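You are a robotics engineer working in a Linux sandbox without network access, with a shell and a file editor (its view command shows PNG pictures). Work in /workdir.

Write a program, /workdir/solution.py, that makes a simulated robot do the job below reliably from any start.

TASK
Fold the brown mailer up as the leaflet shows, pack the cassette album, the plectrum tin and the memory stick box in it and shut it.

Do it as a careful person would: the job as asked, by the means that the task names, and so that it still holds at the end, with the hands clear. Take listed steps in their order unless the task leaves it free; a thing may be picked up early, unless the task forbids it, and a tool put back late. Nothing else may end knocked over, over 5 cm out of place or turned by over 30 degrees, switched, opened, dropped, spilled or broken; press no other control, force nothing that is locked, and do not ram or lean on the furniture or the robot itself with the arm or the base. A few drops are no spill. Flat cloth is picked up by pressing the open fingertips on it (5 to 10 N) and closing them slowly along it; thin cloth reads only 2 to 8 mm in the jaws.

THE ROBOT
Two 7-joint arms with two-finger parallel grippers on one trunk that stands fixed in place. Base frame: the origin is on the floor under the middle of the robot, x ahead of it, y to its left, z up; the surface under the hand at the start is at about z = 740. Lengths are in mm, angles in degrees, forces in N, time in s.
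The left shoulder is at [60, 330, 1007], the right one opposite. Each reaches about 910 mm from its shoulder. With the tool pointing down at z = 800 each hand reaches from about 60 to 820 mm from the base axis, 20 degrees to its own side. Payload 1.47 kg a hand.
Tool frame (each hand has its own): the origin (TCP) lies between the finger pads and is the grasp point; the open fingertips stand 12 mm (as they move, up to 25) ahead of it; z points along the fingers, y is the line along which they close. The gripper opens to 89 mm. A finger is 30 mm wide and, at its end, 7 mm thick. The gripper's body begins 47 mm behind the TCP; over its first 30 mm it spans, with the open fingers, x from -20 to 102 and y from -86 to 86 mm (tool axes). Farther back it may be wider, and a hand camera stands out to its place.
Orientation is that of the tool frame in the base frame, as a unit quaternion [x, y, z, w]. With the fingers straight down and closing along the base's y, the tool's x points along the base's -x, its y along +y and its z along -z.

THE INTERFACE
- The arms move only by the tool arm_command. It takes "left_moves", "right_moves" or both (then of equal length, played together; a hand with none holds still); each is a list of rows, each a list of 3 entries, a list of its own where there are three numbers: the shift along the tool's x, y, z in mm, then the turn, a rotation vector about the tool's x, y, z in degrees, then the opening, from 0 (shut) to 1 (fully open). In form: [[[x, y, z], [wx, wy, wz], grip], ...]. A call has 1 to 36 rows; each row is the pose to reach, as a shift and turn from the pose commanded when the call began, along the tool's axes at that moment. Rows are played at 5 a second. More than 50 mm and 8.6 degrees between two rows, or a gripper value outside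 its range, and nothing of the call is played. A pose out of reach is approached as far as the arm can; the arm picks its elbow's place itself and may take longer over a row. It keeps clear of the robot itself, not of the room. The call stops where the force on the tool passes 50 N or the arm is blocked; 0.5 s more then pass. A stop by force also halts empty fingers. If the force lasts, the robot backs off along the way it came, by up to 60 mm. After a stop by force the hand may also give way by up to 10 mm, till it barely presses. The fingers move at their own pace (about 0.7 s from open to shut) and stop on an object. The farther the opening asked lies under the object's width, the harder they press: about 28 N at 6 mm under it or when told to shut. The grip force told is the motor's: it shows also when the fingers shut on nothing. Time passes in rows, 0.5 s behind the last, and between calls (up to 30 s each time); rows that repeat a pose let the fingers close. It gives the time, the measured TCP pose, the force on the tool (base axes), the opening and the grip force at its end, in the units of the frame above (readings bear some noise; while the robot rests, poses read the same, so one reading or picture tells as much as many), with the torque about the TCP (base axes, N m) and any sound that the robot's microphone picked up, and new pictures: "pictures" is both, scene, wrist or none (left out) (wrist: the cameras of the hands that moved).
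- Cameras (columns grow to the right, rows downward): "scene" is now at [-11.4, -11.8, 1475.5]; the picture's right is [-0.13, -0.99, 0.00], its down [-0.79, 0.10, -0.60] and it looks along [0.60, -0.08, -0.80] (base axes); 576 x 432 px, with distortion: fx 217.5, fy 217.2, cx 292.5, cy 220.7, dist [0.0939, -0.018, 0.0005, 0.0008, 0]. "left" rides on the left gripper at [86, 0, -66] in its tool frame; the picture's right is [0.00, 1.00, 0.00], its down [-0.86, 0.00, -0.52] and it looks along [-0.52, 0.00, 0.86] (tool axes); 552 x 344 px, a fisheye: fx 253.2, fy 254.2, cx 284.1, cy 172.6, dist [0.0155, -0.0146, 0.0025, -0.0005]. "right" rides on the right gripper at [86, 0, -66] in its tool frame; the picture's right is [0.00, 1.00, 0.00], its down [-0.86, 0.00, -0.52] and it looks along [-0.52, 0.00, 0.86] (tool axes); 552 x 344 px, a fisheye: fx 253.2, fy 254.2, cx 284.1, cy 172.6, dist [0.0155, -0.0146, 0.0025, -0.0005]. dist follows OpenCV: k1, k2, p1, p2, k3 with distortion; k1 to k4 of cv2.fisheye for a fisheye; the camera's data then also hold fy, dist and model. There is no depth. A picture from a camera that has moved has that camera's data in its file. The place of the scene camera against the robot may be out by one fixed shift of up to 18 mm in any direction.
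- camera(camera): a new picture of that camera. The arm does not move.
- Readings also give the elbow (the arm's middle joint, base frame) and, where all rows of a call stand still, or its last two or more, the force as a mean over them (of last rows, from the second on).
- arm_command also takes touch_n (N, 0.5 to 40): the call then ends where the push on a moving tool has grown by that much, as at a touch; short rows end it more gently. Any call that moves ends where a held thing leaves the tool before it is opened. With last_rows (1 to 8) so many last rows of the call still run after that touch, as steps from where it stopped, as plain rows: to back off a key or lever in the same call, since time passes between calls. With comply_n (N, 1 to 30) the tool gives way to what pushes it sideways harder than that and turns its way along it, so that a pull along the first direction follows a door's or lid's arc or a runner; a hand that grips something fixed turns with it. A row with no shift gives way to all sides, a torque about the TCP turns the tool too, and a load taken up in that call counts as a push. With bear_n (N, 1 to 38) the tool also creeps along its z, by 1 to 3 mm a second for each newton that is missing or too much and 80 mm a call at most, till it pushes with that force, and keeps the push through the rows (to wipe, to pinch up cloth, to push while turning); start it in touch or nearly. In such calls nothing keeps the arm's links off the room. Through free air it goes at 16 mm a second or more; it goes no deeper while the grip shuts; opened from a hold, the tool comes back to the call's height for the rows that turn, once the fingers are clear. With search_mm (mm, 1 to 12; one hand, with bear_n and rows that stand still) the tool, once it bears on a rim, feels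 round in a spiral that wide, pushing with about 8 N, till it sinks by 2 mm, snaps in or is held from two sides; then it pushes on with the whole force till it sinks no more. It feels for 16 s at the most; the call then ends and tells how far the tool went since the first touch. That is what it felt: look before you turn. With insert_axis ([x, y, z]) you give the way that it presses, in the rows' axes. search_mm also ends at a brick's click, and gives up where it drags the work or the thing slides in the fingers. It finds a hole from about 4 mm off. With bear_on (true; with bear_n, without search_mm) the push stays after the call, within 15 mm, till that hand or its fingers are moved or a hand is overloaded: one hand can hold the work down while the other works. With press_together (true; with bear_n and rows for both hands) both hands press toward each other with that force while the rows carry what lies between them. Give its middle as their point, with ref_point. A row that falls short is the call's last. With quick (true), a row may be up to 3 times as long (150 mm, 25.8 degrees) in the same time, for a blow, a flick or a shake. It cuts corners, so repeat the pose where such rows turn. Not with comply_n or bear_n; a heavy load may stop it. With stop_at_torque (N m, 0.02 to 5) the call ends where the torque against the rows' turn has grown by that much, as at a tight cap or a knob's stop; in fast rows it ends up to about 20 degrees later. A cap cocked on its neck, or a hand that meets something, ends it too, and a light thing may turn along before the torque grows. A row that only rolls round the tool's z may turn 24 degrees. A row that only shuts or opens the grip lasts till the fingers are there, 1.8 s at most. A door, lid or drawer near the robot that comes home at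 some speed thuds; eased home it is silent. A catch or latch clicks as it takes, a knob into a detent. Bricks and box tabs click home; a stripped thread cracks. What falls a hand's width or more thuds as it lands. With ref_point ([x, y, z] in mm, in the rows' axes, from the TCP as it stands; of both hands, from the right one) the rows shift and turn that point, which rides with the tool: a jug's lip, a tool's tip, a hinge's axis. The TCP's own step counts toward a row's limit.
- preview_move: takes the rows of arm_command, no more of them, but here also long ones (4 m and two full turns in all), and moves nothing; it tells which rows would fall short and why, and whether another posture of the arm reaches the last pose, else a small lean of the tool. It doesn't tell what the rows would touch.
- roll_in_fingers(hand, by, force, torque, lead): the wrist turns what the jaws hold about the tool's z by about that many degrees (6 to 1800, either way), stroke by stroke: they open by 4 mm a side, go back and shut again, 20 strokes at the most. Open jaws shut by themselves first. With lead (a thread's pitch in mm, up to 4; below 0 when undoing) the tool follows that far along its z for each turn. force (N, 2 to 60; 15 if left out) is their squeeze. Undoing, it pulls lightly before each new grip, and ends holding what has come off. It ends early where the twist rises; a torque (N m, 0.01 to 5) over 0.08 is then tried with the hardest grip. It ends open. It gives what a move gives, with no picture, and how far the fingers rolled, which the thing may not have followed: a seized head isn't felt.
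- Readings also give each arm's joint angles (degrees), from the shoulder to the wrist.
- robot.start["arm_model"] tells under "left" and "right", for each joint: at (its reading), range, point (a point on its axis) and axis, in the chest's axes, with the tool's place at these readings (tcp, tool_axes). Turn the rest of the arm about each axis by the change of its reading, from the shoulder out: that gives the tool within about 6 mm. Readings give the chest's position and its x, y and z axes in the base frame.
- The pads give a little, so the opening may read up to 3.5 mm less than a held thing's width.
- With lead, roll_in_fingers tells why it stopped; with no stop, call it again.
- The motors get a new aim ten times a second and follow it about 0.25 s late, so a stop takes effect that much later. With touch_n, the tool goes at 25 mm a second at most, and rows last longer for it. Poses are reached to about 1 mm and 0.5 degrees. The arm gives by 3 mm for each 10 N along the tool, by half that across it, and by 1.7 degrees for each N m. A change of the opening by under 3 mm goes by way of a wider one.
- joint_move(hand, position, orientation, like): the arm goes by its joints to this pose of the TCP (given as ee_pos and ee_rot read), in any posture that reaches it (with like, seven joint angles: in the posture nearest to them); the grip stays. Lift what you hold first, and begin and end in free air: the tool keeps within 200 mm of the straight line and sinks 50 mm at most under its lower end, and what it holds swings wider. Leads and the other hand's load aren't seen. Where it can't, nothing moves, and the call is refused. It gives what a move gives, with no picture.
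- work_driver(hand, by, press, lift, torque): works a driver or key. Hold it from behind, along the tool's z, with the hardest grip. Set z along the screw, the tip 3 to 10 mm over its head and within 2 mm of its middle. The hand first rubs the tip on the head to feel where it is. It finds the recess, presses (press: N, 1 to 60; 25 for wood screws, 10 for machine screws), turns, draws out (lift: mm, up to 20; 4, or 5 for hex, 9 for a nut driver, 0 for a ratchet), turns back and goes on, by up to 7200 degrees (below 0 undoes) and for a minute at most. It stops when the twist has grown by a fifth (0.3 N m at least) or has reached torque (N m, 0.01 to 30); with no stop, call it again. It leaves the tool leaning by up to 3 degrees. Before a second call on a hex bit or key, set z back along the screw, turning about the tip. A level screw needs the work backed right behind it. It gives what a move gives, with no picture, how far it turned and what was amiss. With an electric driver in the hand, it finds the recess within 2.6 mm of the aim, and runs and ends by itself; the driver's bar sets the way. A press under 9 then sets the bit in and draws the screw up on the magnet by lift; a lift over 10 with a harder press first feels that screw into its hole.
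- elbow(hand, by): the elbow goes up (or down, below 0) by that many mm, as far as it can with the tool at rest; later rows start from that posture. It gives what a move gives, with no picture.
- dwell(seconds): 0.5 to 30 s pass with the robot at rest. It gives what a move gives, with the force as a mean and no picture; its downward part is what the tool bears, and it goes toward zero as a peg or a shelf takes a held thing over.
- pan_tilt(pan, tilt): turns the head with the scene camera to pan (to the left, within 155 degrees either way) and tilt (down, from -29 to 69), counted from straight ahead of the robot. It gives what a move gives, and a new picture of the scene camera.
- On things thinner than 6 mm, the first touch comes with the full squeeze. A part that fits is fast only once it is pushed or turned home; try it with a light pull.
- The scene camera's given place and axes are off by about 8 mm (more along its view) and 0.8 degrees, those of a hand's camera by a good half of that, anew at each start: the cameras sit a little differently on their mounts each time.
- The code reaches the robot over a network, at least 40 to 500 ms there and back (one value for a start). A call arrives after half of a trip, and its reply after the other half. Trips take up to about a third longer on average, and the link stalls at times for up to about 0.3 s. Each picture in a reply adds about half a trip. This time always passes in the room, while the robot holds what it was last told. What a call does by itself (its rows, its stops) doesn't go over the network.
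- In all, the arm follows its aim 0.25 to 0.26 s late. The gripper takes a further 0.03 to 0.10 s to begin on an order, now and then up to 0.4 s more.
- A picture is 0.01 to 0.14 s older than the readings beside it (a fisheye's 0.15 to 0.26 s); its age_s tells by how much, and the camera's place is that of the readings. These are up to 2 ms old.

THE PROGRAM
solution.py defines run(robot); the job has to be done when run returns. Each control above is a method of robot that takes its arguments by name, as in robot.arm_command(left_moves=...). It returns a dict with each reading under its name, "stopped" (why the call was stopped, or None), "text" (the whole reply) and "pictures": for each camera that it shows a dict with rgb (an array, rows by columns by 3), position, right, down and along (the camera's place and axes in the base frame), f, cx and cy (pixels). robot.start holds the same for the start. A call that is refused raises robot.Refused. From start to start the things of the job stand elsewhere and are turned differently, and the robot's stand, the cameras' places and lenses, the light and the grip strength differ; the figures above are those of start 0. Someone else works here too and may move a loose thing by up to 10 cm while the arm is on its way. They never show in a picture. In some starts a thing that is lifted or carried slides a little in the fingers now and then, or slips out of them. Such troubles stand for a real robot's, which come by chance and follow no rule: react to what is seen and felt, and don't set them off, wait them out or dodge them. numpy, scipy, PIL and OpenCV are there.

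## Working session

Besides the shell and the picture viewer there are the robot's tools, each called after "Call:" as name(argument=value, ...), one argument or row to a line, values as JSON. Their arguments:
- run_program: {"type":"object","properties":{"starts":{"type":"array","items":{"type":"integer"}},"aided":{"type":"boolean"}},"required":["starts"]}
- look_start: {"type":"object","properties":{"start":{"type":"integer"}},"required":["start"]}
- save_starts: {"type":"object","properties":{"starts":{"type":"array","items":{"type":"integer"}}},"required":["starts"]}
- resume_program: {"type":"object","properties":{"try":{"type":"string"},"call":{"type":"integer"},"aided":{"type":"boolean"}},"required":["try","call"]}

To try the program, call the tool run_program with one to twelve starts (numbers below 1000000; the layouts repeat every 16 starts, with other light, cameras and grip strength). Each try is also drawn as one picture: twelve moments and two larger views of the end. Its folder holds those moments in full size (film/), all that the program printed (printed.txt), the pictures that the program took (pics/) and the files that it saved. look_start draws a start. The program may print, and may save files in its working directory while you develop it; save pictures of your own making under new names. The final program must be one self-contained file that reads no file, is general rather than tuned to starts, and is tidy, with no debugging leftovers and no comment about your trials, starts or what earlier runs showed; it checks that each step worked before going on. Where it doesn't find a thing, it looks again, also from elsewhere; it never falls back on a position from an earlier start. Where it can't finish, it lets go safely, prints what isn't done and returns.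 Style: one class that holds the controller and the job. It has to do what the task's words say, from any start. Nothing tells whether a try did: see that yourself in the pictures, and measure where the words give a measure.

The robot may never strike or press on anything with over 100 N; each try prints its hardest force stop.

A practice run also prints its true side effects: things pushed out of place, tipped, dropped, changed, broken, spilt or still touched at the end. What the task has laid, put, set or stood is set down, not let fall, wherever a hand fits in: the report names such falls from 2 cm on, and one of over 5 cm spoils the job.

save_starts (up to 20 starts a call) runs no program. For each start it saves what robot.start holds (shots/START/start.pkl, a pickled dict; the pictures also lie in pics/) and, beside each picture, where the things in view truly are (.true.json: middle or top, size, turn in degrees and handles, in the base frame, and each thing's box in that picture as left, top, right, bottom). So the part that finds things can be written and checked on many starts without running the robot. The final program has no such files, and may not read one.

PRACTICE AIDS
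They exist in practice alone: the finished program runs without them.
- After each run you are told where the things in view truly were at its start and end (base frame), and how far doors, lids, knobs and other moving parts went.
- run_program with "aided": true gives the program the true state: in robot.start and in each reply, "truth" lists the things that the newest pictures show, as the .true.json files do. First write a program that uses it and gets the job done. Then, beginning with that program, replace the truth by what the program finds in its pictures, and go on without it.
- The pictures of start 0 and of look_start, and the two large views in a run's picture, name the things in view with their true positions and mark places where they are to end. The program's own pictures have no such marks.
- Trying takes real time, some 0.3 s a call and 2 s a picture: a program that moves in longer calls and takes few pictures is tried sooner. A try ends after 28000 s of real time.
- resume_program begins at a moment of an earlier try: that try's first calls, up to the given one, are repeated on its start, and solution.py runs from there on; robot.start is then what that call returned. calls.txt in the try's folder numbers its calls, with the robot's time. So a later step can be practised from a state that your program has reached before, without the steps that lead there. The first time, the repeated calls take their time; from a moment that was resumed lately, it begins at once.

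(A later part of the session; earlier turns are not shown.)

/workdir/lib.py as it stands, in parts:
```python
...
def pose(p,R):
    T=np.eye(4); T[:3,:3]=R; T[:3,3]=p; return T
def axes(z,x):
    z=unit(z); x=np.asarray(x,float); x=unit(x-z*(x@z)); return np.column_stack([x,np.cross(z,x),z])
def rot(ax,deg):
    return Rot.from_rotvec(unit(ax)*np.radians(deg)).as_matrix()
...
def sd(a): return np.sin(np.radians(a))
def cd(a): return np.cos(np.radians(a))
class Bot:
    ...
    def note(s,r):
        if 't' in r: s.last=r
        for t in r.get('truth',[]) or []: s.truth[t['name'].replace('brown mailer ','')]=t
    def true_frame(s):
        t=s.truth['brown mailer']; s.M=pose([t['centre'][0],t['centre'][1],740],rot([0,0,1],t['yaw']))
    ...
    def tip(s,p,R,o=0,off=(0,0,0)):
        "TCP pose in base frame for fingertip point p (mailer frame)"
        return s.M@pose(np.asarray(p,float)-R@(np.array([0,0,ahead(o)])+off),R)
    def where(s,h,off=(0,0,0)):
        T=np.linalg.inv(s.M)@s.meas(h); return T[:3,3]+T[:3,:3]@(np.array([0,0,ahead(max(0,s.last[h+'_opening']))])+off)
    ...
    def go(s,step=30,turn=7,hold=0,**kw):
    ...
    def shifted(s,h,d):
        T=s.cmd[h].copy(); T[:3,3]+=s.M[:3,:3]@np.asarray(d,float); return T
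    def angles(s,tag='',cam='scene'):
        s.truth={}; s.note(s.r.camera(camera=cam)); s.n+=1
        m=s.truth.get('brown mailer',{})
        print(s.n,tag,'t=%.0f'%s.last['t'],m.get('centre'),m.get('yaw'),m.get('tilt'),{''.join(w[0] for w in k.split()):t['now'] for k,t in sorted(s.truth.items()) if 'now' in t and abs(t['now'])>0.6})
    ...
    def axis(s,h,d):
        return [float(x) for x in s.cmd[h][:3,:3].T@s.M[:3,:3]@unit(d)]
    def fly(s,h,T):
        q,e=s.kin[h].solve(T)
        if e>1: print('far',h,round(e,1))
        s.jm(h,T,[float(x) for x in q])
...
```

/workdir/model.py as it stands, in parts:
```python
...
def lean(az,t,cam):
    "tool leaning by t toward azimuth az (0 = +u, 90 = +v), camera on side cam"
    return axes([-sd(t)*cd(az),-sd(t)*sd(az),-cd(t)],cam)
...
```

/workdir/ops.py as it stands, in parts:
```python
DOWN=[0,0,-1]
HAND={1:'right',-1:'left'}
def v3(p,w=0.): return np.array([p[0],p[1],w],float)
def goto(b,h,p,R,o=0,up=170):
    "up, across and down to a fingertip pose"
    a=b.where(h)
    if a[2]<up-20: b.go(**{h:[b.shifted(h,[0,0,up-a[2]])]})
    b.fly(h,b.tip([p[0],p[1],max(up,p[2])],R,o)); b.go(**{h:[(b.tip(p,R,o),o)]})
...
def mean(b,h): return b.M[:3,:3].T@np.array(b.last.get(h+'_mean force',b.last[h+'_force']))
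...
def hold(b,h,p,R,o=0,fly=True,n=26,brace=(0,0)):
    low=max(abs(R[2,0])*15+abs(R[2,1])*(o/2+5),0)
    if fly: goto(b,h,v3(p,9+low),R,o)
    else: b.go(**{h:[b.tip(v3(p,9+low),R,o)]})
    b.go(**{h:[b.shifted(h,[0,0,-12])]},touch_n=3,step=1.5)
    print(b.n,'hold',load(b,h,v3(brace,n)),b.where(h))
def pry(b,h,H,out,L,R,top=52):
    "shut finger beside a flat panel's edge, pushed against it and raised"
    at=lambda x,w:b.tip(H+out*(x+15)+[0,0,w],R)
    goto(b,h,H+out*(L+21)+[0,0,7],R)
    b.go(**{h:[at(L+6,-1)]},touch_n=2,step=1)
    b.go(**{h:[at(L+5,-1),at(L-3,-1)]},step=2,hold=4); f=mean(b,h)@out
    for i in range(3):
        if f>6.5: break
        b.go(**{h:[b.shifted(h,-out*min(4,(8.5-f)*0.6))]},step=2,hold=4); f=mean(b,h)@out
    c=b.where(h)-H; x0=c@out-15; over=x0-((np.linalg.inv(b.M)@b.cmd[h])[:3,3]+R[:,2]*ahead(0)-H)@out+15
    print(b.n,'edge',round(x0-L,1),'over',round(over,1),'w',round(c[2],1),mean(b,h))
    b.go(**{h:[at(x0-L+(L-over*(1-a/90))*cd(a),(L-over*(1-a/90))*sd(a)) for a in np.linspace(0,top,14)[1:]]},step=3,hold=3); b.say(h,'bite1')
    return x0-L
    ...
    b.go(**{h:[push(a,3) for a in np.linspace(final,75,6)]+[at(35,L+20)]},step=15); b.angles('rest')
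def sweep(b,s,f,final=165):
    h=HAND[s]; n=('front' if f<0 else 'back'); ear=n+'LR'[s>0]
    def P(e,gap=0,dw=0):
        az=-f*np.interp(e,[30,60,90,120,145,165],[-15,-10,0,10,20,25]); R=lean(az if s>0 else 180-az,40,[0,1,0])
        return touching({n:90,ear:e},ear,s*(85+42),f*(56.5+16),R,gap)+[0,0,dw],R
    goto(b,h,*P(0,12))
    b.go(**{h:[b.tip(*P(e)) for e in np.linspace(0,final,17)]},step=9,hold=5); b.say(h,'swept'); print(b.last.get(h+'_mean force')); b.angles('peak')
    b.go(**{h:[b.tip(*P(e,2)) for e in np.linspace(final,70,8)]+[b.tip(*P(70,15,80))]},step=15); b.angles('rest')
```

```bash
cd /workdir; cat kin.py model.py clear.py; cat e10.py; cat mk.sh
```

```text
class Kin:
    "Joint model of one arm."
    def __init__(s,start,h):
        m=start['arm_model'][h]; s.q0=np.array(m['at']); s.lim=np.array(m['range'])
        s.pt=np.array(m['point']); s.ax=np.array([unit(a) for a in m['axis']])
        s.base=pose(start['chest position'],np.array(start['chest axes']).T)
        s.tool=pose(m['tcp'],np.array(m['tool_axes']).T); s.side=1 if h=='left' else -1
        s.shoulder=(s.base@np.r_[s.pt[0],1])[:3]
    def fk(s,q):
        T=s.base.copy(); P=[];A=[]
        Rs=Rot.from_rotvec(s.ax*np.radians(q-s.q0)[:,None]).as_matrix()
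        for p,a,R in zip(s.pt,s.ax,Rs):
            P.append(T[:3,:3]@p+T[:3,3]); A.append(T[:3,:3]@a); T=T@pose(p-R@p,R)
        return T@s.tool,np.array(P),np.array(A)
    def ik(s,T,q,pull=0.15,margin=4,iters=60):
        q=np.array(q,float); lo,hi=s.lim[:,0]+margin,s.lim[:,1]-margin
        for i in range(iters):
            F,P,A=s.fk(q)
            e=np.r_[(T[:3,3]-F[:3,3])/300,Rot.from_matrix(T[:3,:3]@F[:3,:3].T).as_rotvec()]
            J=np.vstack([np.cross(A,F[:3,3]-P).T/300,A.T])
            Ji=J.T@np.linalg.inv(J@J.T+1e-3*np.eye(6))
            want=np.zeros(7); want[2]=-np.radians(q[2])*pull*(i<iters-25)
            d=np.degrees(Ji@e+want-Ji@(J@want)); d*=min(1,20/(np.abs(d).max()+1e-9))
            q=np.clip(q+d,lo,hi)
            if np.abs(d).max()<0.02: break
        return q,np.linalg.norm(e)*300
    def solve(s,T):
        "upright posture for a pose"
        w=T[:3,3]-T[:3,2]*240-s.shoulder; az=np.degrees(np.arctan2(w[1],w[0])); best=None
        for q6 in (80,20):
          for q7 in (0,110,-110):
            q,e=s.ik(T,[-s.side*az,0,0,90,0,q6,q7])
            c=e*50+abs(q[2])+0.5*abs(q[4])+0.2*abs(q[6])+max(0,20-q[5])
            if best is None or c<best[0]: best=(c,q,e)
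        return best[1],best[2]
# flat blank: u to the right, v toward the lid, w up from the table
HW=1.5
def hinge(p,ax,deg):
    R=rot(ax,deg); p=np.array([p[0],p[1],HW]); return pose(p-R@p,R)
def panels(a):
    "name -> (transform, outline) for a dict of fold angles"
    g=lambda k:a.get(k,0.0); P={}
    P['base']=(np.eye(4),[(-88,-56.5),(88,-56.5),(88,56.5),(-88,56.5)])
    for f,n in ((-1,'front'),(1,'back')):
        W=hinge((0,f*56.5),(f,0,0),g(n)); P[n]=(W,[(-85,f*56.5),(85,f*56.5),(85,f*131.5),(-85,f*131.5)])
        for s,m in ((-1,'L'),(1,'R')):
            P[n+m]=(W@hinge((s*85,0),(0,-s,0),g(n+m)),[(s*u,f*v) for u,v in ((85,60),(133,60),(137,64),(137,114),(112,128),(85,130))])
    L=P['back'][0]@hinge((0,131.5),(1,0,0),g('lid')); P['lid']=(L,[(-77,131.5),(77,131.5),(77,241.5),(-77,241.5)])
    P['flap']=(L@hinge((0,241.5),(1,0,0),g('flap')),[(-73.5,241.5),(73.5,241.5),(73.5,290),(67,305),(52,311.5),(-52,311.5),(-67,305),(-73.5,290)])
    for s,m in ((-1,'L'),(1,'R')):
        P['wing'+m]=(L@hinge((s*77,0),(0,-s,0),g('wing'+m)),[(s*u,v) for u,v in ((77,133),(97,138),(118,150),(133,165),(144.5,181),(144.5,211),(77,234))])
        O=hinge((s*88.2,0),(0,-s,0),g('outer'+m)); P['outer'+m]=(O,[(s*88,-58),(s*163.3,-58),(s*163.3,58),(s*88,58)])
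        T=O@hinge((s*163.3,0),(0,-s,0),g('roll'+m)/2); I=T@hinge((s*170.1,0),(0,-s,0),g('roll'+m)/2)
        P['top'+m]=(T,[(s*163.3,-54),(s*170.1,-54),(s*170.1,54),(s*163.3,54)])
        P['inner'+m]=(I,[(s*170.1,-54),(s*244,-51),(s*244,51),(s*170.1,54)])
    return P
def on(a,name,u,v,w=0.0):
    "point of a panel (flat coordinates) and the normal of its outer face"
    T=panels(a)[name][0]; return T[:3,:3]@[u,v,w]+T[:3,3],-T[:3,2]
def lean(az,t,cam):
    "tool leaning by t toward azimuth az (0 = +u, 90 = +v), camera on side cam"
    return axes([-sd(t)*cd(az),-sd(t)*sd(az),-cd(t)],cam)
def touching(a,name,u,v,R,gap=0.0):
    p,n=on(a,name,u,v); k=np.abs(R.T@n)
    return p+n*(15*k[0]+max(4*k[1],7*k[1]-2*k[2])+gap)
import sys
for f in ('lib.py','kin.py','model.py'): exec(open('/workdir/'+f).read())
import cv2
def boxpts(lo,hi,d=4):
    g=[np.linspace(l,h,max(2,int((h-l)/d)+1)) for l,h in zip(lo,hi)]
    G=np.stack(np.meshgrid(*g,indexing='ij'),-1); m=np.zeros(G.shape[:3],bool)
    m[[0,-1]]=1; m[:,[0,-1]]=1; m[:,:,[0,-1]]=1
    return G[m]
def link(p,q,hx,r):
    out=[]
    for f in np.linspace(0,1,12):
        y,z=np.array(p)*(1-f)+np.array(q)*f
        for a in range(0,360,60):
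            for x in np.linspace(-hx,hx,4): out.append([x,y+r*cd(a),z+r*sd(a)])
    return np.array(out)
_c={}
def gripper(o):
    o=round(o)
    if o in _c: return _c[o]
    a=ahead(o); P={}; h=o/2
    mir=lambda X:np.vstack([X,X*[1,-1,1]])
    P['tip']=mir(np.vstack([boxpts([-15,h,a-12],[15,h+4,a],3),boxpts([-13,h,a-12],[13,h+7,a-2],3)]))
    P['finger']=mir(np.vstack([boxpts([-15,h,a-42],[15,h+7,a-12]),boxpts([-9,h+7,a-42],[9,h+13,a-12])]))
    k=(h+42+6*(1-o/89),a-72-4*o/89)
    P['knuckle']=mir(np.vstack([link((h+10,a-47),(h+26,a-61),15,6),link((h+26,a-61),k,8,6),link(k,(35,-91),8,5),link((h+12,a-50),(20,-76),15,6)]))
    B=[]
    for z in np.linspace(-48,-160,18):
        hx=np.interp(-z,[48,55,160],[22,28,39]); hy=np.interp(-z,[48,100,160],[52,52,42])
        for t in range(0,360,8): B.append([hx*np.sign(cd(t))*abs(cd(t))**0.6,hy*np.sign(sd(t))*abs(sd(t))**0.6,z])
    B+= [[x,y,-48] for x in np.linspace(-20,20,8) for y in np.linspace(-48,48,16)]
    P['body']=np.array(B); P['block']=boxpts([-62,-19,-126],[-35,19,-84],6)
    C=boxpts([-14,-14,-14],[14,14,14],5)@rot([0,1,0],-31).T+[95,0,-82]
    P['cam']=np.vstack([C,np.array([[38+50*f,y,-125+30*f] for f in np.linspace(0,1,10) for y in (-5,5)])])
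    P['wrist']=np.array([[43*cd(t),43*sd(t),z] for z in np.linspace(-160,-300,15) for t in range(0,360,15)])
    _c[o]=P; return P
def polyd(Q,poly):
    poly=np.array(poly,float); A=poly; Bq=np.roll(poly,-1,0); E=Bq-A
    D=Q[:,None,:]-A[None]; t=np.clip((D*E).sum(-1)/(E*E).sum(-1),0,1)
    d=np.linalg.norm(D-t[...,None]*E,axis=-1).min(1)
    cr=E[:,0]*D[...,1]-E[:,1]*D[...,0]; inside=(cr>=0).all(1)|(cr<=0).all(1)
    return np.where(inside,0,d)
def world(p,R,o): return {k:(X-[0,0,ahead(o)])@R.T+p for k,X in gripper(o).items()}
def check(tag,a,p,R,o=0,lim=5,skip=(),other=None):
    W=world(np.array(p,float),R,o); res=[]
    for k,X in W.items():
        if X[:,2].min()<lim: res.append('%s/table %.0f'%(k,X[:,2].min()))
        for n,(T,poly) in panels(a).items():
            if (k,n) in skip: continue
            L=(X-T[:3,3])@T[:3,:3]; dp=polyd(L[:,:2],poly); dz=L[:,2]-HW
            d=np.hypot(dp,np.maximum(0,abs(dz)-1.5)).min()
            if d<lim:
                ins=dz[dp==0]; pen=min(ins.max(),-ins.min()) if len(ins) else 0
                res.append('%s/%s %.0f'%(k,n,-pen-1.5 if pen>0 and d<1.5 else d))
    if other is not None:
        from scipy.spatial import cKDTree
        d=cKDTree(np.vstack(list(world(np.array(other[0],float),*other[1:]).values()))).query(np.vstack(list(W.values())))[0].min()
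        if d<40: res.append('HANDS %.0f'%d)
    print(tag,np.round(p),'; '.join(res))
def run(robot):
    b=Bot(robot); b.true_frame()
    b.go(left=[(None,0)],right=[(None,0)])
    s=1; h=HAND[s]; g=HAND[-s]
    b.fly(h,b.tip([100,-100,200],axes(DOWN,[0,1,0])))
    hold(b,g,(-s*25,36),lean(90+s*75,28,[0,1,0]),brace=(0,4))
    swing(b,h,(28,-56.5),(0,-1),75,axes(DOWN,[0,1,0]),150,press=(12,18,26))
#!/bin/sh
cat lib.py kin.py model.py ops.py "$@" > solution.py
```

View /workdir/start0/pics/000_scene.png

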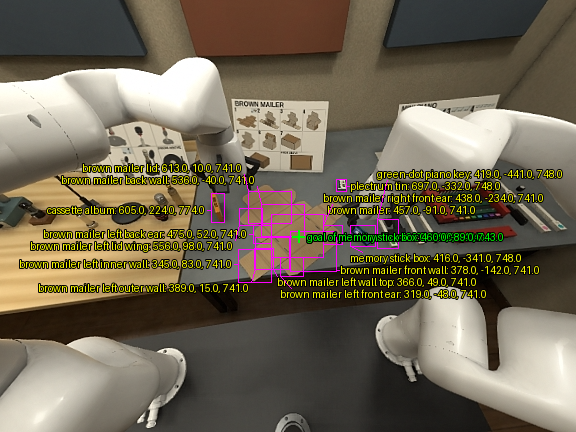

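```bash
cd /workdir; ls runs v pics shots/1 shots/1/pics; cat runs/025*start1/printed.txt; cat shots/1/pics/*scene*.true.json | head -c 5000
```

```text
pics:

runs:
002_start0
003_start0
004_start0
005_start1
006_start1
007_start1
008_start1
009_start1
010_start1
011_start1
012_start1
013_start1
014_start1
015_start1
016_start15
017_start1
018_start1
019_start5
020_start1
021_start1
022_start1
022_start12
022_start7
023_start1
024_start1
025_start1
025_start12

shots/1:
pics
start.pkl

shots/1/pics:
000_left.json
000_left.png
000_left.true.json
000_right.json
000_right.png
000_right.true.json
000_scene.json
000_scene.png
000_scene.true.json

v:
a.png
b.png
5 hold [ 0.1  2.8 24.3] [-25.4  35.7   4.2]
14 edge -10.0 over 2.0 w 0.1 [ 0.7 -4.4  1. ]
15 bite1 r [  26.8 -108.7   58.5] F [ 0.5  0.4 -0.9] o 0.0 
17 rest1 t=43 [454.0, -31.0, 741.0] -97.0 0 {}
18 85 r [ 27.4 -68.6  60.6] F [-0.1 -0.  -0.3] o 0.0 
19 final r [ 26.6 -11.3  33.6] F [-0.5  0.4  0.8] o 0.0 
[ 0.2 -0.1 -0. ]
20 peak t=52 [454.0, -31.0, 741.0] -97.0 0 {}
[-0.  -0.1 -0.3] [ 36.9 -11.1   9.2]
25 press t=60 [454.0, -31.0, 741.0] -97.0 0 {}
[-1.  -4.5 18.4] [ 38.9 -10.5   2.5]
29 press t=66 [454.0, -31.0, 741.0] -97.0 0 {}
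[ 1.1 -9.  27.1] [ 38.8 -10.5   2.4]
31 press t=68 [454.0, -31.0, 741.0] -97.0 0 {}
33 rest t=73 [454.0, -31.0, 741.0] -97.0 0 {}
{"time_s": 0.0, "things": [{"name": "brown mailer", "centre": [440.0, -29.0, 741.0], "size": [176.0, 113.0, 3.0], "yaw": -99.0, "tilt": 0, "foot_top_z": [740.0, 743.0], "box": [253, 225, 307, 255]}, {"name": "cassette album", "centre": [639.0, 195.0, 774.0], "size": [109.0, 17.0, 69.0], "yaw": -32.0, "tilt": 0, "foot_top_z": [740.0, 809.0], "box": [199, 178, 222, 212]}, {"name": "brown mailer inside", "top": [444.0, -30.0, 743.0], "size": [132.0, 86.0], "yaw": -99.0}, {"name": "plectrum tin", "centre": [521.0, -358.0, 748.0], "size": [62.0, 42.0, 16.0], "yaw": 122.0, "tilt": 0, "foot_top_z": [740.0, 756.0], "box": [360, 200, 380, 218]}, {"name": "memory stick box", "centre": [392.0, -361.0, 748.0], "size": [85.0, 40.0, 16.0], "yaw": 141.0, "tilt": 0, "foot_top_z": [740.0, 756.0], "box": [372, 226, 394, 252]}, {"name": "brown mailer right inner wall", "centre": [408.0, -234.0, 741.0], "handles": [[404.0, -263.0, 741.0]], "moves": "turns", "axis": [-0.99, 0.15, 0.0], "pivot": [414.0, -198.0, 741.0], "now": 0.0, "shut_open": [90.0, 0.0], "box": [331, 226, 357, 254]}, {"name": "brown mailer right wall top", "centre": [414.0, -194.0, 741.0], "moves": "turns", "axis": [-0.99, 0.15, 0.0], "pivot": [415.0, -191.0, 741.0], "now": 0.0, "shut_open": [90.0, 0.0], "box": [329, 226, 333, 254]}, {"name": "brown mailer right outer wall", "centre": [421.0, -154.0, 741.0], "moves": "turns", "axis": [-0.99, 0.15, 0.0], "pivot": [426.0, -117.0, 741.0], "now": -0.0, "shut_open": [90.0, 0.0], "box": [307, 225, 332, 256]}, {"name": "brown mailer right back ear", "centre": [515.0, -153.0, 741.0], "handles": [[508.0, -171.0, 741.0]], "moves": "turns", "axis": [-0.99,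 0.15, 0.0], "pivot": [521.0, -128.0, 741.0], "now": 0.0, "shut_open": [90.0, 0.0], "box": [306, 209, 321, 225]}, {"name": "brown mailer left front ear", "centre": [365.0, 94.0, 741.0], "handles": [[372.0, 112.0, 741.0]], "moves": "turns", "axis": [0.99, -0.15, 0.0], "pivot": [359.0, 69.0, 741.0], "now": -0.0, "shut_open": [90.0, 0.0], "box": [234, 254, 253, 275]}, {"name": "brown mailer right front ear", "centre": [332.0, -124.0, 741.0], "handles": [[332.0, -144.0, 741.0]], "moves": "turns", "axis": [-0.99, 0.15, 0.0], "pivot": [333.0, -99.0, 741.0], "now": -0.0, "shut_open": [90.0, 0.0], "box": [307, 255, 324, 276]}, {"name": "brown mailer left outer wall", "centre": [459.0, 95.0, 741.0], "moves": "turns", "axis": [0.99, -0.15, 0.0], "pivot": [453.0, 58.0, 741.0], "now": -0.0, "shut_open": [90.0, 0.0], "box": [229, 224, 257, 254]}, {"name": "brown mailer front wall", "centre": [347.0, -15.0, 741.0], "moves": "turns", "axis": [0.15, 0.99, 0.0], "pivot": [384.0, -21.0, 741.0], "now": -0.0, "shut_open": [90.0, 0.0], "box": [250, 253, 307, 276]}, {"name": "brown mailer left wall top", "centre": [466.0, 135.0, 741.0], "moves": "turns", "axis": [0.99, -0.15, 0.0], "pivot": [465.0, 132.0, 741.0], "now": 0.0, "shut_open": [90.0, 0.0], "box": [228, 225, 235, 253]}, {"name": "green-dot piano key", "centre": [370.0, -441.0, 748.0], "size": [22.0, 135.0, 16.0], "yaw": -88.0, "tilt": 0, "foot_top_z": [740.0, 756.0], "box": [397, 224, 424, 262]}, {"name": "brown mailer right lid wing", "centre": [608.0, -162.0, 741.0], "handles": [[613.0, -193.0, 741.0]], "moves": "turns", "axis": [-0.99, 0.15, 0.0], "pivot": [611.0, -134.0, 741.0], "now": 0.0, "shut_open": [90.0, 0.0], "box": [303, 188, 321, 208]}]}
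```

```bash
cd /workdir; ls runs/025_start1 runs/025_start1/film; cat runs/025_start1/calls.txt | cut -c1-260 | head -20
```

```text
runs/025_start1:
calls.txt
film
film.png
pics
printed.txt
solution.py

runs/025_start1/film:
00_0s.png
01_6s.png
02_19s.png
03_25s.png
04_41s.png
05_43s.png
06_53s.png
07_58s.png
08_66s.png
09_66s.png
10_73s.png
11_73s.png
1 1.5 s arm_command
2 6.1 s joint_move
3 9.9 s joint_move
4 11.9 s arm_command
5 14.2 s arm_command
6 16.8 s arm_command
7 18.7 s arm_command
8 20.7 s joint_move
9 22.6 s arm_command
10 25.0 s arm_command
11 27.5 s arm_command
12 29.4 s arm_command
13 31.3 s arm_command
14 33.2 s arm_command
15 40.7 s arm_command
16 42.8 s arm_command
17 43.0 s camera
18 47.4 s arm_command
19 52.3 s arm_command
20 52.5 s camera
```

```bash
cd /workdir; cat > e13.py <<'EOF'
def both(b,tag=''):
    print(b.n,tag,' | '.join('%s %s F%s'%(h[0],b.where(h),mean(b,h)) for h in ('left','right')))
def run(robot):
    b=Bot(robot); b.true_frame()
    b.go(left=[(None,0)],right=[(None,0)])
    s=1; h=HAND[s]; g=HAND[-s]
    R=axes(DOWN,[0,1,0])
    b.fly(h,b.tip([100,-100,200],R))
    hold(b,g,(-s*25,36),lean(90+s*75,28,[0,1,0]),brace=(0,0)); both(b,'held')
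    b.note(robot.dwell(seconds=3)); both(b,'dwell')
    H=v3((28,-56.5)); out=v3((0,-1)); L=75
    at=lambda x,w:b.tip(H+out*(x+15)+[0,0,w],R)
    goto(b,h,H+out*(L+21)+[0,0,7],R); both(b,'goto')
    b.go(**{h:[at(L+6,-1)]},touch_n=2,step=1); both(b,'down'); b.angles()
    for x in (1,-1,-3,-5,-7,-9):
        b.go(**{h:[at(L+x,-0.5)]},step=2,hold=4); both(b,'x%d'%x)
    b.angles()
    for w in (2,5,8,12):
        b.go(**{h:[at(L-9,w)]},step=2,hold=4); both(b,'w%d'%w)
    b.angles()
EOF
./mk.sh e13.py
```

```text
(no output)
```

Call:
run_program(
  starts=[1],
  aided=true,
)

```text
start 1: the program ran to its end; ended at 48 s after 24 calls; force stops 0; side effects: order box is still touched; picture: runs/026_start1/film.png
truly, at the start (base frame, mm): brown mailer middle [440.0, -29.0, 741.0], turned -99.0 degrees; cassette album middle [639.0, 195.0, 774.0], turned -32.0 degrees; brown mailer inside top [444.0, -30.0, 743.0], turned -99.0 degrees; plectrum tin middle [521.0, -358.0, 748.0], turned 122.0 degrees; memory stick box middle [392.0, -361.0, 748.0], turned 141.0 degrees; brown mailer right inner wall middle [408.0, -234.0, 741.0], turned to 0.0 degrees (shut 90.0, open 0.0); brown mailer right wall top middle [414.0, -194.0, 741.0], turned to 0.0 degrees (shut 90.0, open 0.0); brown mailer right outer wall middle [421.0, -154.0, 741.0], turned to -0.0 degrees (shut 90.0, open 0.0); brown mailer right back ear middle [515.0, -153.0, 741.0], turned to 0.0 degrees (shut 90.0, open 0.0); brown mailer left front ear middle [365.0, 94.0, 741.0], turned to -0.0 degrees (shut 90.0, open 0.0); brown mailer right front ear middle [332.0, -124.0, 741.0], turned to -0.0 degrees (shut 90.0, open 0.0); brown mailer left outer wall middle [459.0,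 95.0, 741.0], turned to -0.0 degrees (shut 90.0, open 0.0); brown mailer front wall middle [347.0, -15.0, 741.0], turned to -0.0 degrees (shut 90.0, open 0.0); brown mailer left wall top middle [466.0, 135.0, 741.0], turned to 0.0 degrees (shut 90.0, open 0.0); green-dot piano key middle [370.0, -441.0, 748.0], turned -88.0 degrees; brown mailer right lid wing middle [608.0, -162.0, 741.0], turned to 0.0 degrees (shut 90.0, open 0.0)
truly, at the end (base frame, mm): brown mailer middle [447.0, -30.0, 741.0], turned -98.0 degrees; cassette album middle [639.0, 195.0, 774.0], turned -32.0 degrees; brown mailer inside top [451.0, -31.0, 743.0], turned -98.0 degrees; plectrum tin middle [521.0, -358.0, 748.0], turned 122.0 degrees; memory stick box middle [392.0, -361.0, 748.0], turned 141.0 degrees; brown mailer front wall middle [354.0, -18.0, 742.0], turned to 1.2 degrees (shut 90.0, open 0.0); brown mailer back wall middle [540.0, -43.0, 741.0], turned to 0.0 degrees (shut 90.0, open 0.0); brown mailer left outer wall middle [464.0, 95.0, 742.0], turned to 0.0 degrees (shut 90.0, open 0.0); brown mailer left back ear middle [554.0, 66.0, 742.0], turned to 0.0 degrees (shut 90.0, open 0.0); brown mailer right front ear middle [340.0, -127.0, 742.0], turned to 0.0 degrees (shut 90.0, open 0.0); brown mailer left wall top middle [470.0, 135.0, 742.0], turned to -0.0 degrees (shut 90.0, open 0.0); brown mailer left front ear middle [370.0, 91.0, 742.0], turned to 0.0 degrees (shut 90.0, open 0.0); brown mailer lid middle [632.0, -56.0, 741.0], turned to -0.0 degrees (shut 90.0, open 0.0); brown mailer right back ear middle [524.0, -152.0, 742.0], turned to 0.0 degrees (shut 90.0, open 0.0); brown mailer right outer wall middle [430.0, -155.0, 742.0], turned to 0.0 degrees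 (shut 90.0, open 0.0); brown mailer left lid wing middle [645.0, 49.0, 742.0], turned to 0.0 degrees (shut 90.0, open 0.0)
truly, parts that move: brown mailer right inner wall turns from 90 (shut) to 0 (open) degrees: 0 at the start, 0 to 0 on the way, 0 at the end; brown mailer right wall top turns from 90 (shut) to 0 (open) degrees: 0 at the start, 0 to 0 on the way, 0 at the end; brown mailer right outer wall turns from 90 (shut) to 0 (open) degrees: -0 at the start, -0 to -0 on the way, 0 at the end; brown mailer right back ear turns from 90 (shut) to 0 (open) degrees: 0 at the start, 0 to 0 on the way, 0 at the end; brown mailer left front ear turns from 90 (shut) to 0 (open) degrees: -0 at the start, -0 to -0 on the way, 0 at the end; brown mailer right front ear turns from 90 (shut) to 0 (open) degrees: -0 at the start, -0 to -0 on the way, 0 at the end; brown mailer left outer wall turns from 90 (shut) to 0 (open) degrees: -0 at the start, -0 to -0 on the way, 0 at the end; brown mailer front wall turns from 90 (shut) to 0 (open) degrees: -0 at the start, -0 to 1.3 on the way, 1.2 at the end
5 hold [ 1.6 -0.2 24.3] [-25.6  35.5   4.5]
7 held l [-25.6  35.5   4.5] F[ 1.6 -0.2 24.3] | r [ 100.  -100.9  199.9] F[0.2 0.  0.3]
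7 dwell l [-25.6  35.5   4.5] F[ 1.4 -0.  24. ] | r [ 100.  -100.9  200. ] F[-0.1  0.1  0.1]
9 goto l [-25.6  35.5   4.5] F[ 0.9 -0.6 24.4] | r [  28.9 -152.     8.7] F[0.1 0.2 0.1]
10 down l [-25.7  35.3   5.5] F[-1.5 -1.3  4.3] | r [  29.5 -151.6    0.1] F[0.  0.5 0. ]
11  t=28 [440.0, -29.0, 741.0] -99.0 0 {}
12 x1 l [-25.7  35.4   5.5] F[-0.8 -0.9  3.7] | r [  27.  -148.8    0.6] F[ 0.1 -0.  -0. ]
13 x-1 l [-25.7  35.4   5.5] F[-0.7 -1.2  3.6] | r [  26.1 -146.7    0.5] F[-0.   0.  -0.2]
14 x-3 l [-25.6  35.8   5.6] F[-0.8  0.   3.3] | r [  25.9 -145.8    0. ] F[ 0.5 -2.4  1.8]
15 x-5 l [-25.7  36.5   5.7] F[-0.2  1.6  2.9] | r [  27.  -143.3    0. ] F[ 0.5 -2.8  0.4]
16 x-7 l [-25.8  36.5   5.7] F[-0.6  1.7  3.1] | r [  27.  -141.6   -0.1] F[ 0.8 -3.3  0.9]
17 x-9 l [-25.9  36.3   5.7] F[-0.5  1.7  3.5] | r [  27.3 -139.    -0.1] F[ 0.9 -3.3  0.7]
18  t=40 [447.0, -30.0, 741.0] -98.0 0 {}
19 w2 l [-25.9  36.4   5.7] F[-0.6  1.8  3.2] | r [  27.  -138.5    1.7] F[ 1.2 -2.8 -0.3]
20 w5 l [-25.9  36.4   5.7] F[-0.5  1.6  3.4] | r [  26.8 -138.5    5.8] F[-0.  -0.9 -0.2]
21 w8 l [-25.9  36.2   5.6] F[-0.3  1.2  3.4] | r [  26.  -138.4    8.5] F[-0.2  0.1 -0.1]
22 w12 l [-25.8  36.3   5.6] F[-0.6  1.4  3.2] | r [  26.2 -137.    12.7] F[-0.   0.1 -0. ]
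23  t=48 [447.0, -30.0, 741.0] -98.0 0 {'fw': 1.2}
```

```bash
cd /workdir; python3 - <<'EOF'
s=open('ops.py').read()
s=s.replace("    b.go(**{h:[at(L+6,-1)]},touch_n=2,step=1)\n    b.go(**{h:[at(L+5,-1),at(L-3,-1)]},step=2,hold=4)","    b.go(**{h:[at(L+6,-0.3),at(L-3,-0.3)]},step=2,hold=4)")
open('ops.py','w').write(s)
s=open('e10.py').read().replace("brace=(0,4)","brace=(0,2)").replace("150,press=(12,18,26)","140,press=(8,14,20,28)")
open('e10.py','w').write(s)
EOF
./mk.sh e10.py
```

```text
(no output)
```

Call:
run_program(
  starts=[1],
  aided=true,
)

```text
start 1: the program ran to its end; ended at 69 s after 33 calls; force stops 1, the hardest at 50 N; side effects: order box is still touched; picture: runs/027_start1/film.png
truly, at the start (base frame, mm): brown mailer middle [440.0, -29.0, 741.0], turned -99.0 degrees; cassette album middle [639.0, 195.0, 774.0], turned -32.0 degrees; brown mailer inside top [444.0, -30.0, 743.0], turned -99.0 degrees; plectrum tin middle [521.0, -358.0, 748.0], turned 122.0 degrees; memory stick box middle [392.0, -361.0, 748.0], turned 141.0 degrees; brown mailer right inner wall middle [408.0, -234.0, 741.0], turned to 0.0 degrees (shut 90.0, open 0.0); brown mailer right wall top middle [414.0, -194.0, 741.0], turned to 0.0 degrees (shut 90.0, open 0.0); brown mailer right outer wall middle [421.0, -154.0, 741.0], turned to -0.0 degrees (shut 90.0, open 0.0); brown mailer right back ear middle [515.0, -153.0, 741.0], turned to 0.0 degrees (shut 90.0, open 0.0); brown mailer left front ear middle [365.0, 94.0, 741.0], turned to -0.0 degrees (shut 90.0, open 0.0); brown mailer right front ear middle [332.0, -124.0, 741.0], turned to -0.0 degrees (shut 90.0, open 0.0); brown mailer left outer wall middle [459.0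, 95.0, 741.0], turned to -0.0 degrees (shut 90.0, open 0.0); brown mailer front wall middle [347.0, -15.0, 741.0], turned to -0.0 degrees (shut 90.0, open 0.0); brown mailer left wall top middle [466.0, 135.0, 741.0], turned to 0.0 degrees (shut 90.0, open 0.0); green-dot piano key middle [370.0, -441.0, 748.0], turned -88.0 degrees; brown mailer right lid wing middle [608.0, -162.0, 741.0], turned to 0.0 degrees (shut 90.0, open 0.0)
truly, at the end (base frame, mm): brown mailer middle [446.0, -32.0, 741.0], turned -97.0 degrees; cassette album middle [639.0, 195.0, 774.0], turned -32.0 degrees; brown mailer inside top [450.0, -32.0, 743.0], turned -97.0 degrees; plectrum tin middle [521.0, -358.0, 748.0], turned 122.0 degrees; memory stick box middle [392.0, -361.0, 748.0], turned 141.0 degrees; brown mailer back wall middle [540.0, -43.0, 742.0], turned to 0.0 degrees (shut 90.0, open 0.0); brown mailer left back ear middle [551.0, 67.0, 742.0], turned to 0.1 degrees (shut 90.0, open 0.0); brown mailer left outer wall middle [461.0, 94.0, 742.0], turned to 0.1 degrees (shut 90.0, open 0.0); brown mailer front wall middle [354.0, -20.0, 747.0], turned to 9.0 degrees (shut 90.0, open 0.0); brown mailer left wall top middle [466.0, 134.0, 742.0], turned to -0.0 degrees (shut 90.0, open 0.0); brown mailer right front ear middle [341.0, -130.0, 747.0], turned to -0.0 degrees (shut 90.0, open 0.0); brown mailer left front ear middle [368.0, 89.0, 747.0], turned to -0.0 degrees (shut 90.0, open 0.0); brown mailer lid middle [631.0, -54.0, 742.0], turned to -0.0 degrees (shut 90.0, open 0.0); brown mailer right back ear middle [525.0, -152.0, 742.0], turned to 0.3 degrees (shut 90.0, open 0.0); brown mailer left lid wing middle [643.0, 50.0, 742.0], turned to 0.0 degrees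 (shut 90.0, open 0.0); brown mailer right outer wall middle [431.0, -157.0, 742.0], turned to 0.1 degrees (shut 90.0, open 0.0)
truly, parts that move: brown mailer right inner wall turns from 90 (shut) to 0 (open) degrees: 0 at the start, 0 to 0 on the way, 0 at the end; brown mailer right wall top turns from 90 (shut) to 0 (open) degrees: 0 at the start, -0.1 to 0 on the way, -0.1 at the end; brown mailer right outer wall turns from 90 (shut) to 0 (open) degrees: -0 at the start, -0 to 0.1 on the way, 0.1 at the end; brown mailer right back ear turns from 90 (shut) to 0 (open) degrees: 0 at the start, 0 to 0.3 on the way, 0.3 at the end; brown mailer left front ear turns from 90 (shut) to 0 (open) degrees: -0 at the start, -0 to -0 on the way, -0 at the end; brown mailer right front ear turns from 90 (shut) to 0 (open) degrees: -0 at the start, -0 to -0 on the way, -0 at the end; brown mailer left outer wall turns from 90 (shut) to 0 (open) degrees: -0 at the start, -0 to 0.3 on the way, 0.1 at the end; brown mailer front wall turns from 90 (shut) to 0 (open) degrees: -0 at the start, -0 to 9 on the way, 9 at the end
5 hold [ 0.3  0.3 26.2] [-25.8  35.5   4.3]
10 edge -0.1 over 2.9 w 0.0 [ 1.  -6.6  4.6]
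11 bite1 r [  28.6 -116.6   58.6] F [-0.2 -0.4 -0.4] o 0.0 
13 rest1 t=35 [441.0, -30.0, 741.0] -98.0 0 {'fw': 8.1}
STOP 14 stopped in row 9 (left hand): the force on the tool passed its limit at 50 N (the readings are from after the stop); the commanded pose is now the measured one
14 85 r [  30.6 -135.9   30.9] F [-0.5  0.   0.3] o 0.0 stopped in row 9 (left hand): 
15 final r [ 28.2 -27.1  42.1] F [-0.4  0.2  0.2] o 0.0 
[-0.3  0.1 -0.1]
16 peak t=43 [446.0, -32.0, 741.0] -97.0 0 {'fw': 9.0}
[-0.2  0.3  0.1] [ 34.5 -26.7  26.8]
21 press t=51 [446.0, -32.0, 741.0] -97.0 0 {'fw': 9.0}
[ 0.4 -3.3  9.8] [ 42.8 -24.5   2.8]
26 press t=58 [446.0, -32.0, 741.0] -97.0 0 {'fw': 9.0}
[-0.8 -6.7 19.6] [ 42.8 -24.5   2.6]
28 press t=61 [446.0, -32.0, 741.0] -97.0 0 {'fw': 9.0}
[-0.5 -8.1 28.8] [ 42.7 -24.3   2.5]
31 press t=65 [446.0, -32.0, 741.0] -97.0 0 {'fw': 9.0}
33 rest t=68 [446.0, -32.0, 741.0] -97.0 0 {'fw': 9.0}
```

```bash
cd /workdir; python3 - <<'EOF'
s=open('ops.py').read()
i=s.index('def pry('); j=s.index('def sweep(')
new='''def both(b,tag=''):
    print(b.n,tag,' | '.join('%s %s F%s'%(h[0],b.where(h),mean(b,h)) for h in ('left','right')))
def pry(b,h,H,out,L,R,top=42,n=8):
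    "shut finger beside a flat panel's edge, pushed against it and raised"
    at=lambda x,w:b.tip(H+out*(x+15)+[0,0,w],R)
    goto(b,h,H+out*(L+21)+[0,0,7],R)
    b.go(**{h:[at(L+6,-0.7),at(L-1,-0.7)]},step=2,hold=1)
    b.go(**{h:[None]*5+[at(L*cd(a)-1,L*sd(a)-0.7) for a in np.linspace(0,top,16)[1:]]},step=9,hold=1,bear_n=n,insert_axis=b.axis(h,-out)); both(b,'bite1')
    c=b.where(h)-H
    return np.hypot(c@out-15,c[2]-1.5)-L
def swing(b,h,hinge,out,L,R,final,press=()):
    out=v3(out); H=v3(hinge)
    print('radius error',pry(b,h,H,out,L,R))
    at=lambda x,w:b.tip(H+out*(x+15)+[0,0,w],R)
    d=0.16*L; r=L*0.8
    b.go(**{h:[b.shifted(h,out*(L*0.3+10)),at(L+6,1)]},step=15); b.angles('rest1')
    P=[at(L*cd(a)+1.5*sd(a)-1,max(1,L*sd(a)+1.5-d*(1-a/600))) for a in np.linspace(10,85,11)]
    b.go(**{h:P},step=8); both(b,'85')
    push=lambda a,g=0:at(r*cd(a)+(1.5+g)*sd(a),1.5+r*sd(a)-(1.5+g)*cd(a))
    b.go(**{h:[push(a) for a in np.linspace(95,final,8)]},step=8,hold=5); both(b,'final'); b.angles('peak')
    for a in press:
        b.go(**{h:[push(a)]},step=3,hold=5); both(b,'press %d'%a); b.angles()
        if np.linalg.norm(mean(b,h))>30: break
    b.go(**{h:[push(a,3) for a in np.linspace(final,75,6)]+[at(35,L+20)]},step=15); b.angles('rest')
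'''
open('ops.py','w').write(s[:i]+new+s[j:])
s=open('e10.py').read().replace("press=(8,14,20,28)","press=(150,158,166,174,182,190)")
open('e10.py','w').write(s)
EOF
./mk.sh e10.py
```

```text
(no output)
```

Call:
run_program(
  starts=[1],
  aided=true,
)

```text
start 1: the program ran to its end; ended at 57 s after 28 calls; force stops 0; side effects: order box is still touched; picture: runs/028_start1/film.png
truly, at the start (base frame, mm): brown mailer middle [440.0, -29.0, 741.0], turned -99.0 degrees; cassette album middle [639.0, 195.0, 774.0], turned -32.0 degrees; brown mailer inside top [444.0, -30.0, 743.0], turned -99.0 degrees; plectrum tin middle [521.0, -358.0, 748.0], turned 122.0 degrees; memory stick box middle [392.0, -361.0, 748.0], turned 141.0 degrees; brown mailer right inner wall middle [408.0, -234.0, 741.0], turned to 0.0 degrees (shut 90.0, open 0.0); brown mailer right wall top middle [414.0, -194.0, 741.0], turned to 0.0 degrees (shut 90.0, open 0.0); brown mailer right outer wall middle [421.0, -154.0, 741.0], turned to -0.0 degrees (shut 90.0, open 0.0); brown mailer right back ear middle [515.0, -153.0, 741.0], turned to 0.0 degrees (shut 90.0, open 0.0); brown mailer left front ear middle [365.0, 94.0, 741.0], turned to -0.0 degrees (shut 90.0, open 0.0); brown mailer right front ear middle [332.0, -124.0, 741.0], turned to -0.0 degrees (shut 90.0, open 0.0); brown mailer left outer wall middle [459.0, 95.0, 741.0], turned to -0.0 degrees (shut 90.0, open 0.0); brown mailer front wall middle [347.0, -15.0, 741.0], turned to -0.0 degrees (shut 90.0, open 0.0); brown mailer left wall top middle [466.0, 135.0, 741.0], turned to 0.0 degrees (shut 90.0, open 0.0); green-dot piano key middle [370.0, -441.0, 748.0], turned -88.0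 degrees; brown mailer right lid wing middle [608.0, -162.0, 741.0], turned to 0.0 degrees (shut 90.0, open 0.0)
truly, at the end (base frame, mm): brown mailer middle [442.0, -31.0, 741.0], turned -97.0 degrees; cassette album middle [639.0, 195.0, 774.0], turned -32.0 degrees; brown mailer inside top [446.0, -31.0, 743.0], turned -97.0 degrees; plectrum tin middle [521.0, -358.0, 748.0], turned 122.0 degrees; memory stick box middle [392.0, -361.0, 748.0], turned 141.0 degrees; brown mailer back wall middle [535.0, -43.0, 741.0], turned to 0.0 degrees (shut 90.0, open 0.0); brown mailer left back ear middle [547.0, 67.0, 742.0], turned to 0.1 degrees (shut 90.0, open 0.0); brown mailer front wall middle [390.0, -24.0, 778.0], turned to 96.5 degrees (shut 90.0, open 0.0); brown mailer left outer wall middle [458.0, 94.0, 742.0], turned to 0.1 degrees (shut 90.0, open 0.0); brown mailer right front ear middle [359.0, -124.0, 779.0], turned to -43.9 degrees (shut 90.0, open 0.0); brown mailer left front ear middle [385.0, 80.0, 779.0], turned to -43.9 degrees (shut 90.0, open 0.0); brown mailer left wall top middle [463.0, 135.0, 742.0], turned to -0.1 degrees (shut 90.0, open 0.0); brown mailer lid middle [627.0, -55.0, 742.0], turned to 0.0 degrees (shut 90.0, open 0.0); brown mailer right back ear middle [519.0, -152.0, 742.0], turned to 0.0 degrees (shut 90.0, open 0.0); brown mailer left lid wing middle [639.0, 50.0, 742.0], turned to 0.0 degrees (shut 90.0, open 0.0); brown mailer right outer wall middle [426.0, -156.0, 742.0], turned to 0.1 degrees (shut 90.0, open 0.0)
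truly, parts that move: brown mailer right inner wall turns from 90 (shut) to 0 (open) degrees: 0 at the start, 0 to 0 on the way, 0 at the end; brown mailer right wall top turns from 90 (shut) to 0 (open) degrees: 0 at the start, 0 to 0 on the way, -0 at the end; brown mailer right outer wall turns from 90 (shut) to 0 (open) degrees: -0 at the start, -0 to 0.2 on the way, 0.1 at the end; brown mailer right back ear turns from 90 (shut) to 0 (open) degrees: 0 at the start, 0 to 0 on the way, 0 at the end; brown mailer left front ear turns from 90 (shut) to 0 (open) degrees: -0 at the start, -78.9 to -0 on the way, -43.9 at the end; brown mailer right front ear turns from 90 (shut) to 0 (open) degrees: -0 at the start, -78.9 to -0 on the way, -43.9 at the end; brown mailer left outer wall turns from 90 (shut) to 0 (open) degrees: -0 at the start, -0 to 0.7 on the way, 0.1 at the end; brown mailer front wall turns from 90 (shut) to 0 (open) degrees: -0 at the start, -0 to 162.6 on the way, 96.5 at the end
5 hold [ 0.8  1.2 24.1] [-25.5  35.8   4.4]
11 bite1 l [-25.5  36.4   4.4] F[ 0.7  2.2 24.8] | r [  28.6 -122.4   49.2] F[ 0.3 -0.7  0.4]
radius error -5.227107555483599
13 rest1 t=31 [440.0, -30.0, 741.0] -98.0 0 {'fw': 2.8, 'low': 0.7}
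14 85 l [-25.6  37.3   4.1] F[ 0.5  3.2 23.9] | r [ 28.4 -79.3  66.4] F[ 0.2 -2.   0.2]
15 final l [-25.5  37.2   4.2] F[ 1.1  3.9 23.7] | r [ 27.2 -26.8  43.2] F[-1.9 -2.7  3.6]
16 peak t=40 [441.0, -31.0, 741.0] -97.0 0 {'fw': 136.6, 'lfe': -3.7, 'rfe': -3.7}
17 press 150 l [-25.6  37.2   4.1] F[ 1.5  3.9 23.4] | r [ 27.1 -20.8  35.9] F[ 0.8 -5.1  9.4]
18  t=43 [441.0, -31.0, 741.0] -97.0 0 {'fw': 145.5, 'lfe': -23.6, 'rfe': -23.6}
19 press 158 l [-25.7  37.2   4.1] F[ 1.2  3.8 23.6] | r [ 26.8 -16.4  29.1] F[ 1.7 -5.4 11.9]
20  t=45 [441.0, -31.0, 741.0] -97.0 0 {'fw': 153.3, 'lfe': -51.3, 'rfe': -51.3}
21 press 166 l [-25.7  37.2   4.1] F[ 0.9  4.  23.4] | r [ 26.7 -13.5  22.7] F[ 1.2 -4.3 11.1]
22  t=48 [441.0, -31.0, 741.0] -97.0 0 {'fw': 159.9, 'lfe': -73.1, 'rfe': -73.1}
23 press 174 l [-25.6  37.2   4.2] F[ 1.2  4.5 22.7] | r [ 26.6 -12.6  20.4] F[  6.7 -12.2  25.5]
24  t=50 [441.0, -31.0, 741.0] -97.0 0 {'fw': 162.0, 'lfe': -78.8, 'rfe': -78.8}
25 press 182 l [-25.7  37.2   4.2] F[ 1.4  5.3 22.3] | r [ 26.5 -12.2  19.7] F[ 10.4 -16.6  40.1]
26  t=53 [442.0, -31.0, 741.0] -97.0 0 {'fw': 162.6, 'lfe': -78.8, 'rfe': -78.8}
28 rest t=56 [442.0, -31.0, 741.0] -97.0 0 {'fw': 96.5, 'lfe': -43.9, 'rfe': -43.9}
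```

```bash
cd /workdir; cat > e14.py <<'EOF'
def run(robot):
    b=Bot(robot); b.M=pose([441,-31,740],rot([0,0,1],-97.5))
    h='right'; R=axes(DOWN,[0,1,0]); H=v3((28,-56.5)); out=v3((0,-1)); L=75; r=60
    at=lambda x,w:b.tip(H+out*(x+15)+[0,0,w],R)
    push=lambda a,g=0:at(r*cd(a)+(1.5+g)*sd(a),1.5+r*sd(a)-(1.5+g)*cd(a))
    for final,wait in ((130,0),(130,5),(130,30),(130,30),(138,30)):
        b.go(**{h:[push(a) for a in np.linspace(90,final,6)]},step=12,hold=2); both(b,'final'); b.angles('peak')
        if wait: b.note(robot.dwell(seconds=wait)); both(b,'waited')
        b.go(**{h:[push(a,1) for a in np.linspace(final,80,8)]+[at(45,56)]},step=15); b.angles('rest')
        b.note(robot.dwell(seconds=10)); b.angles('later')
EOF
./mk.sh e14.py
```

```text
(no output)
```

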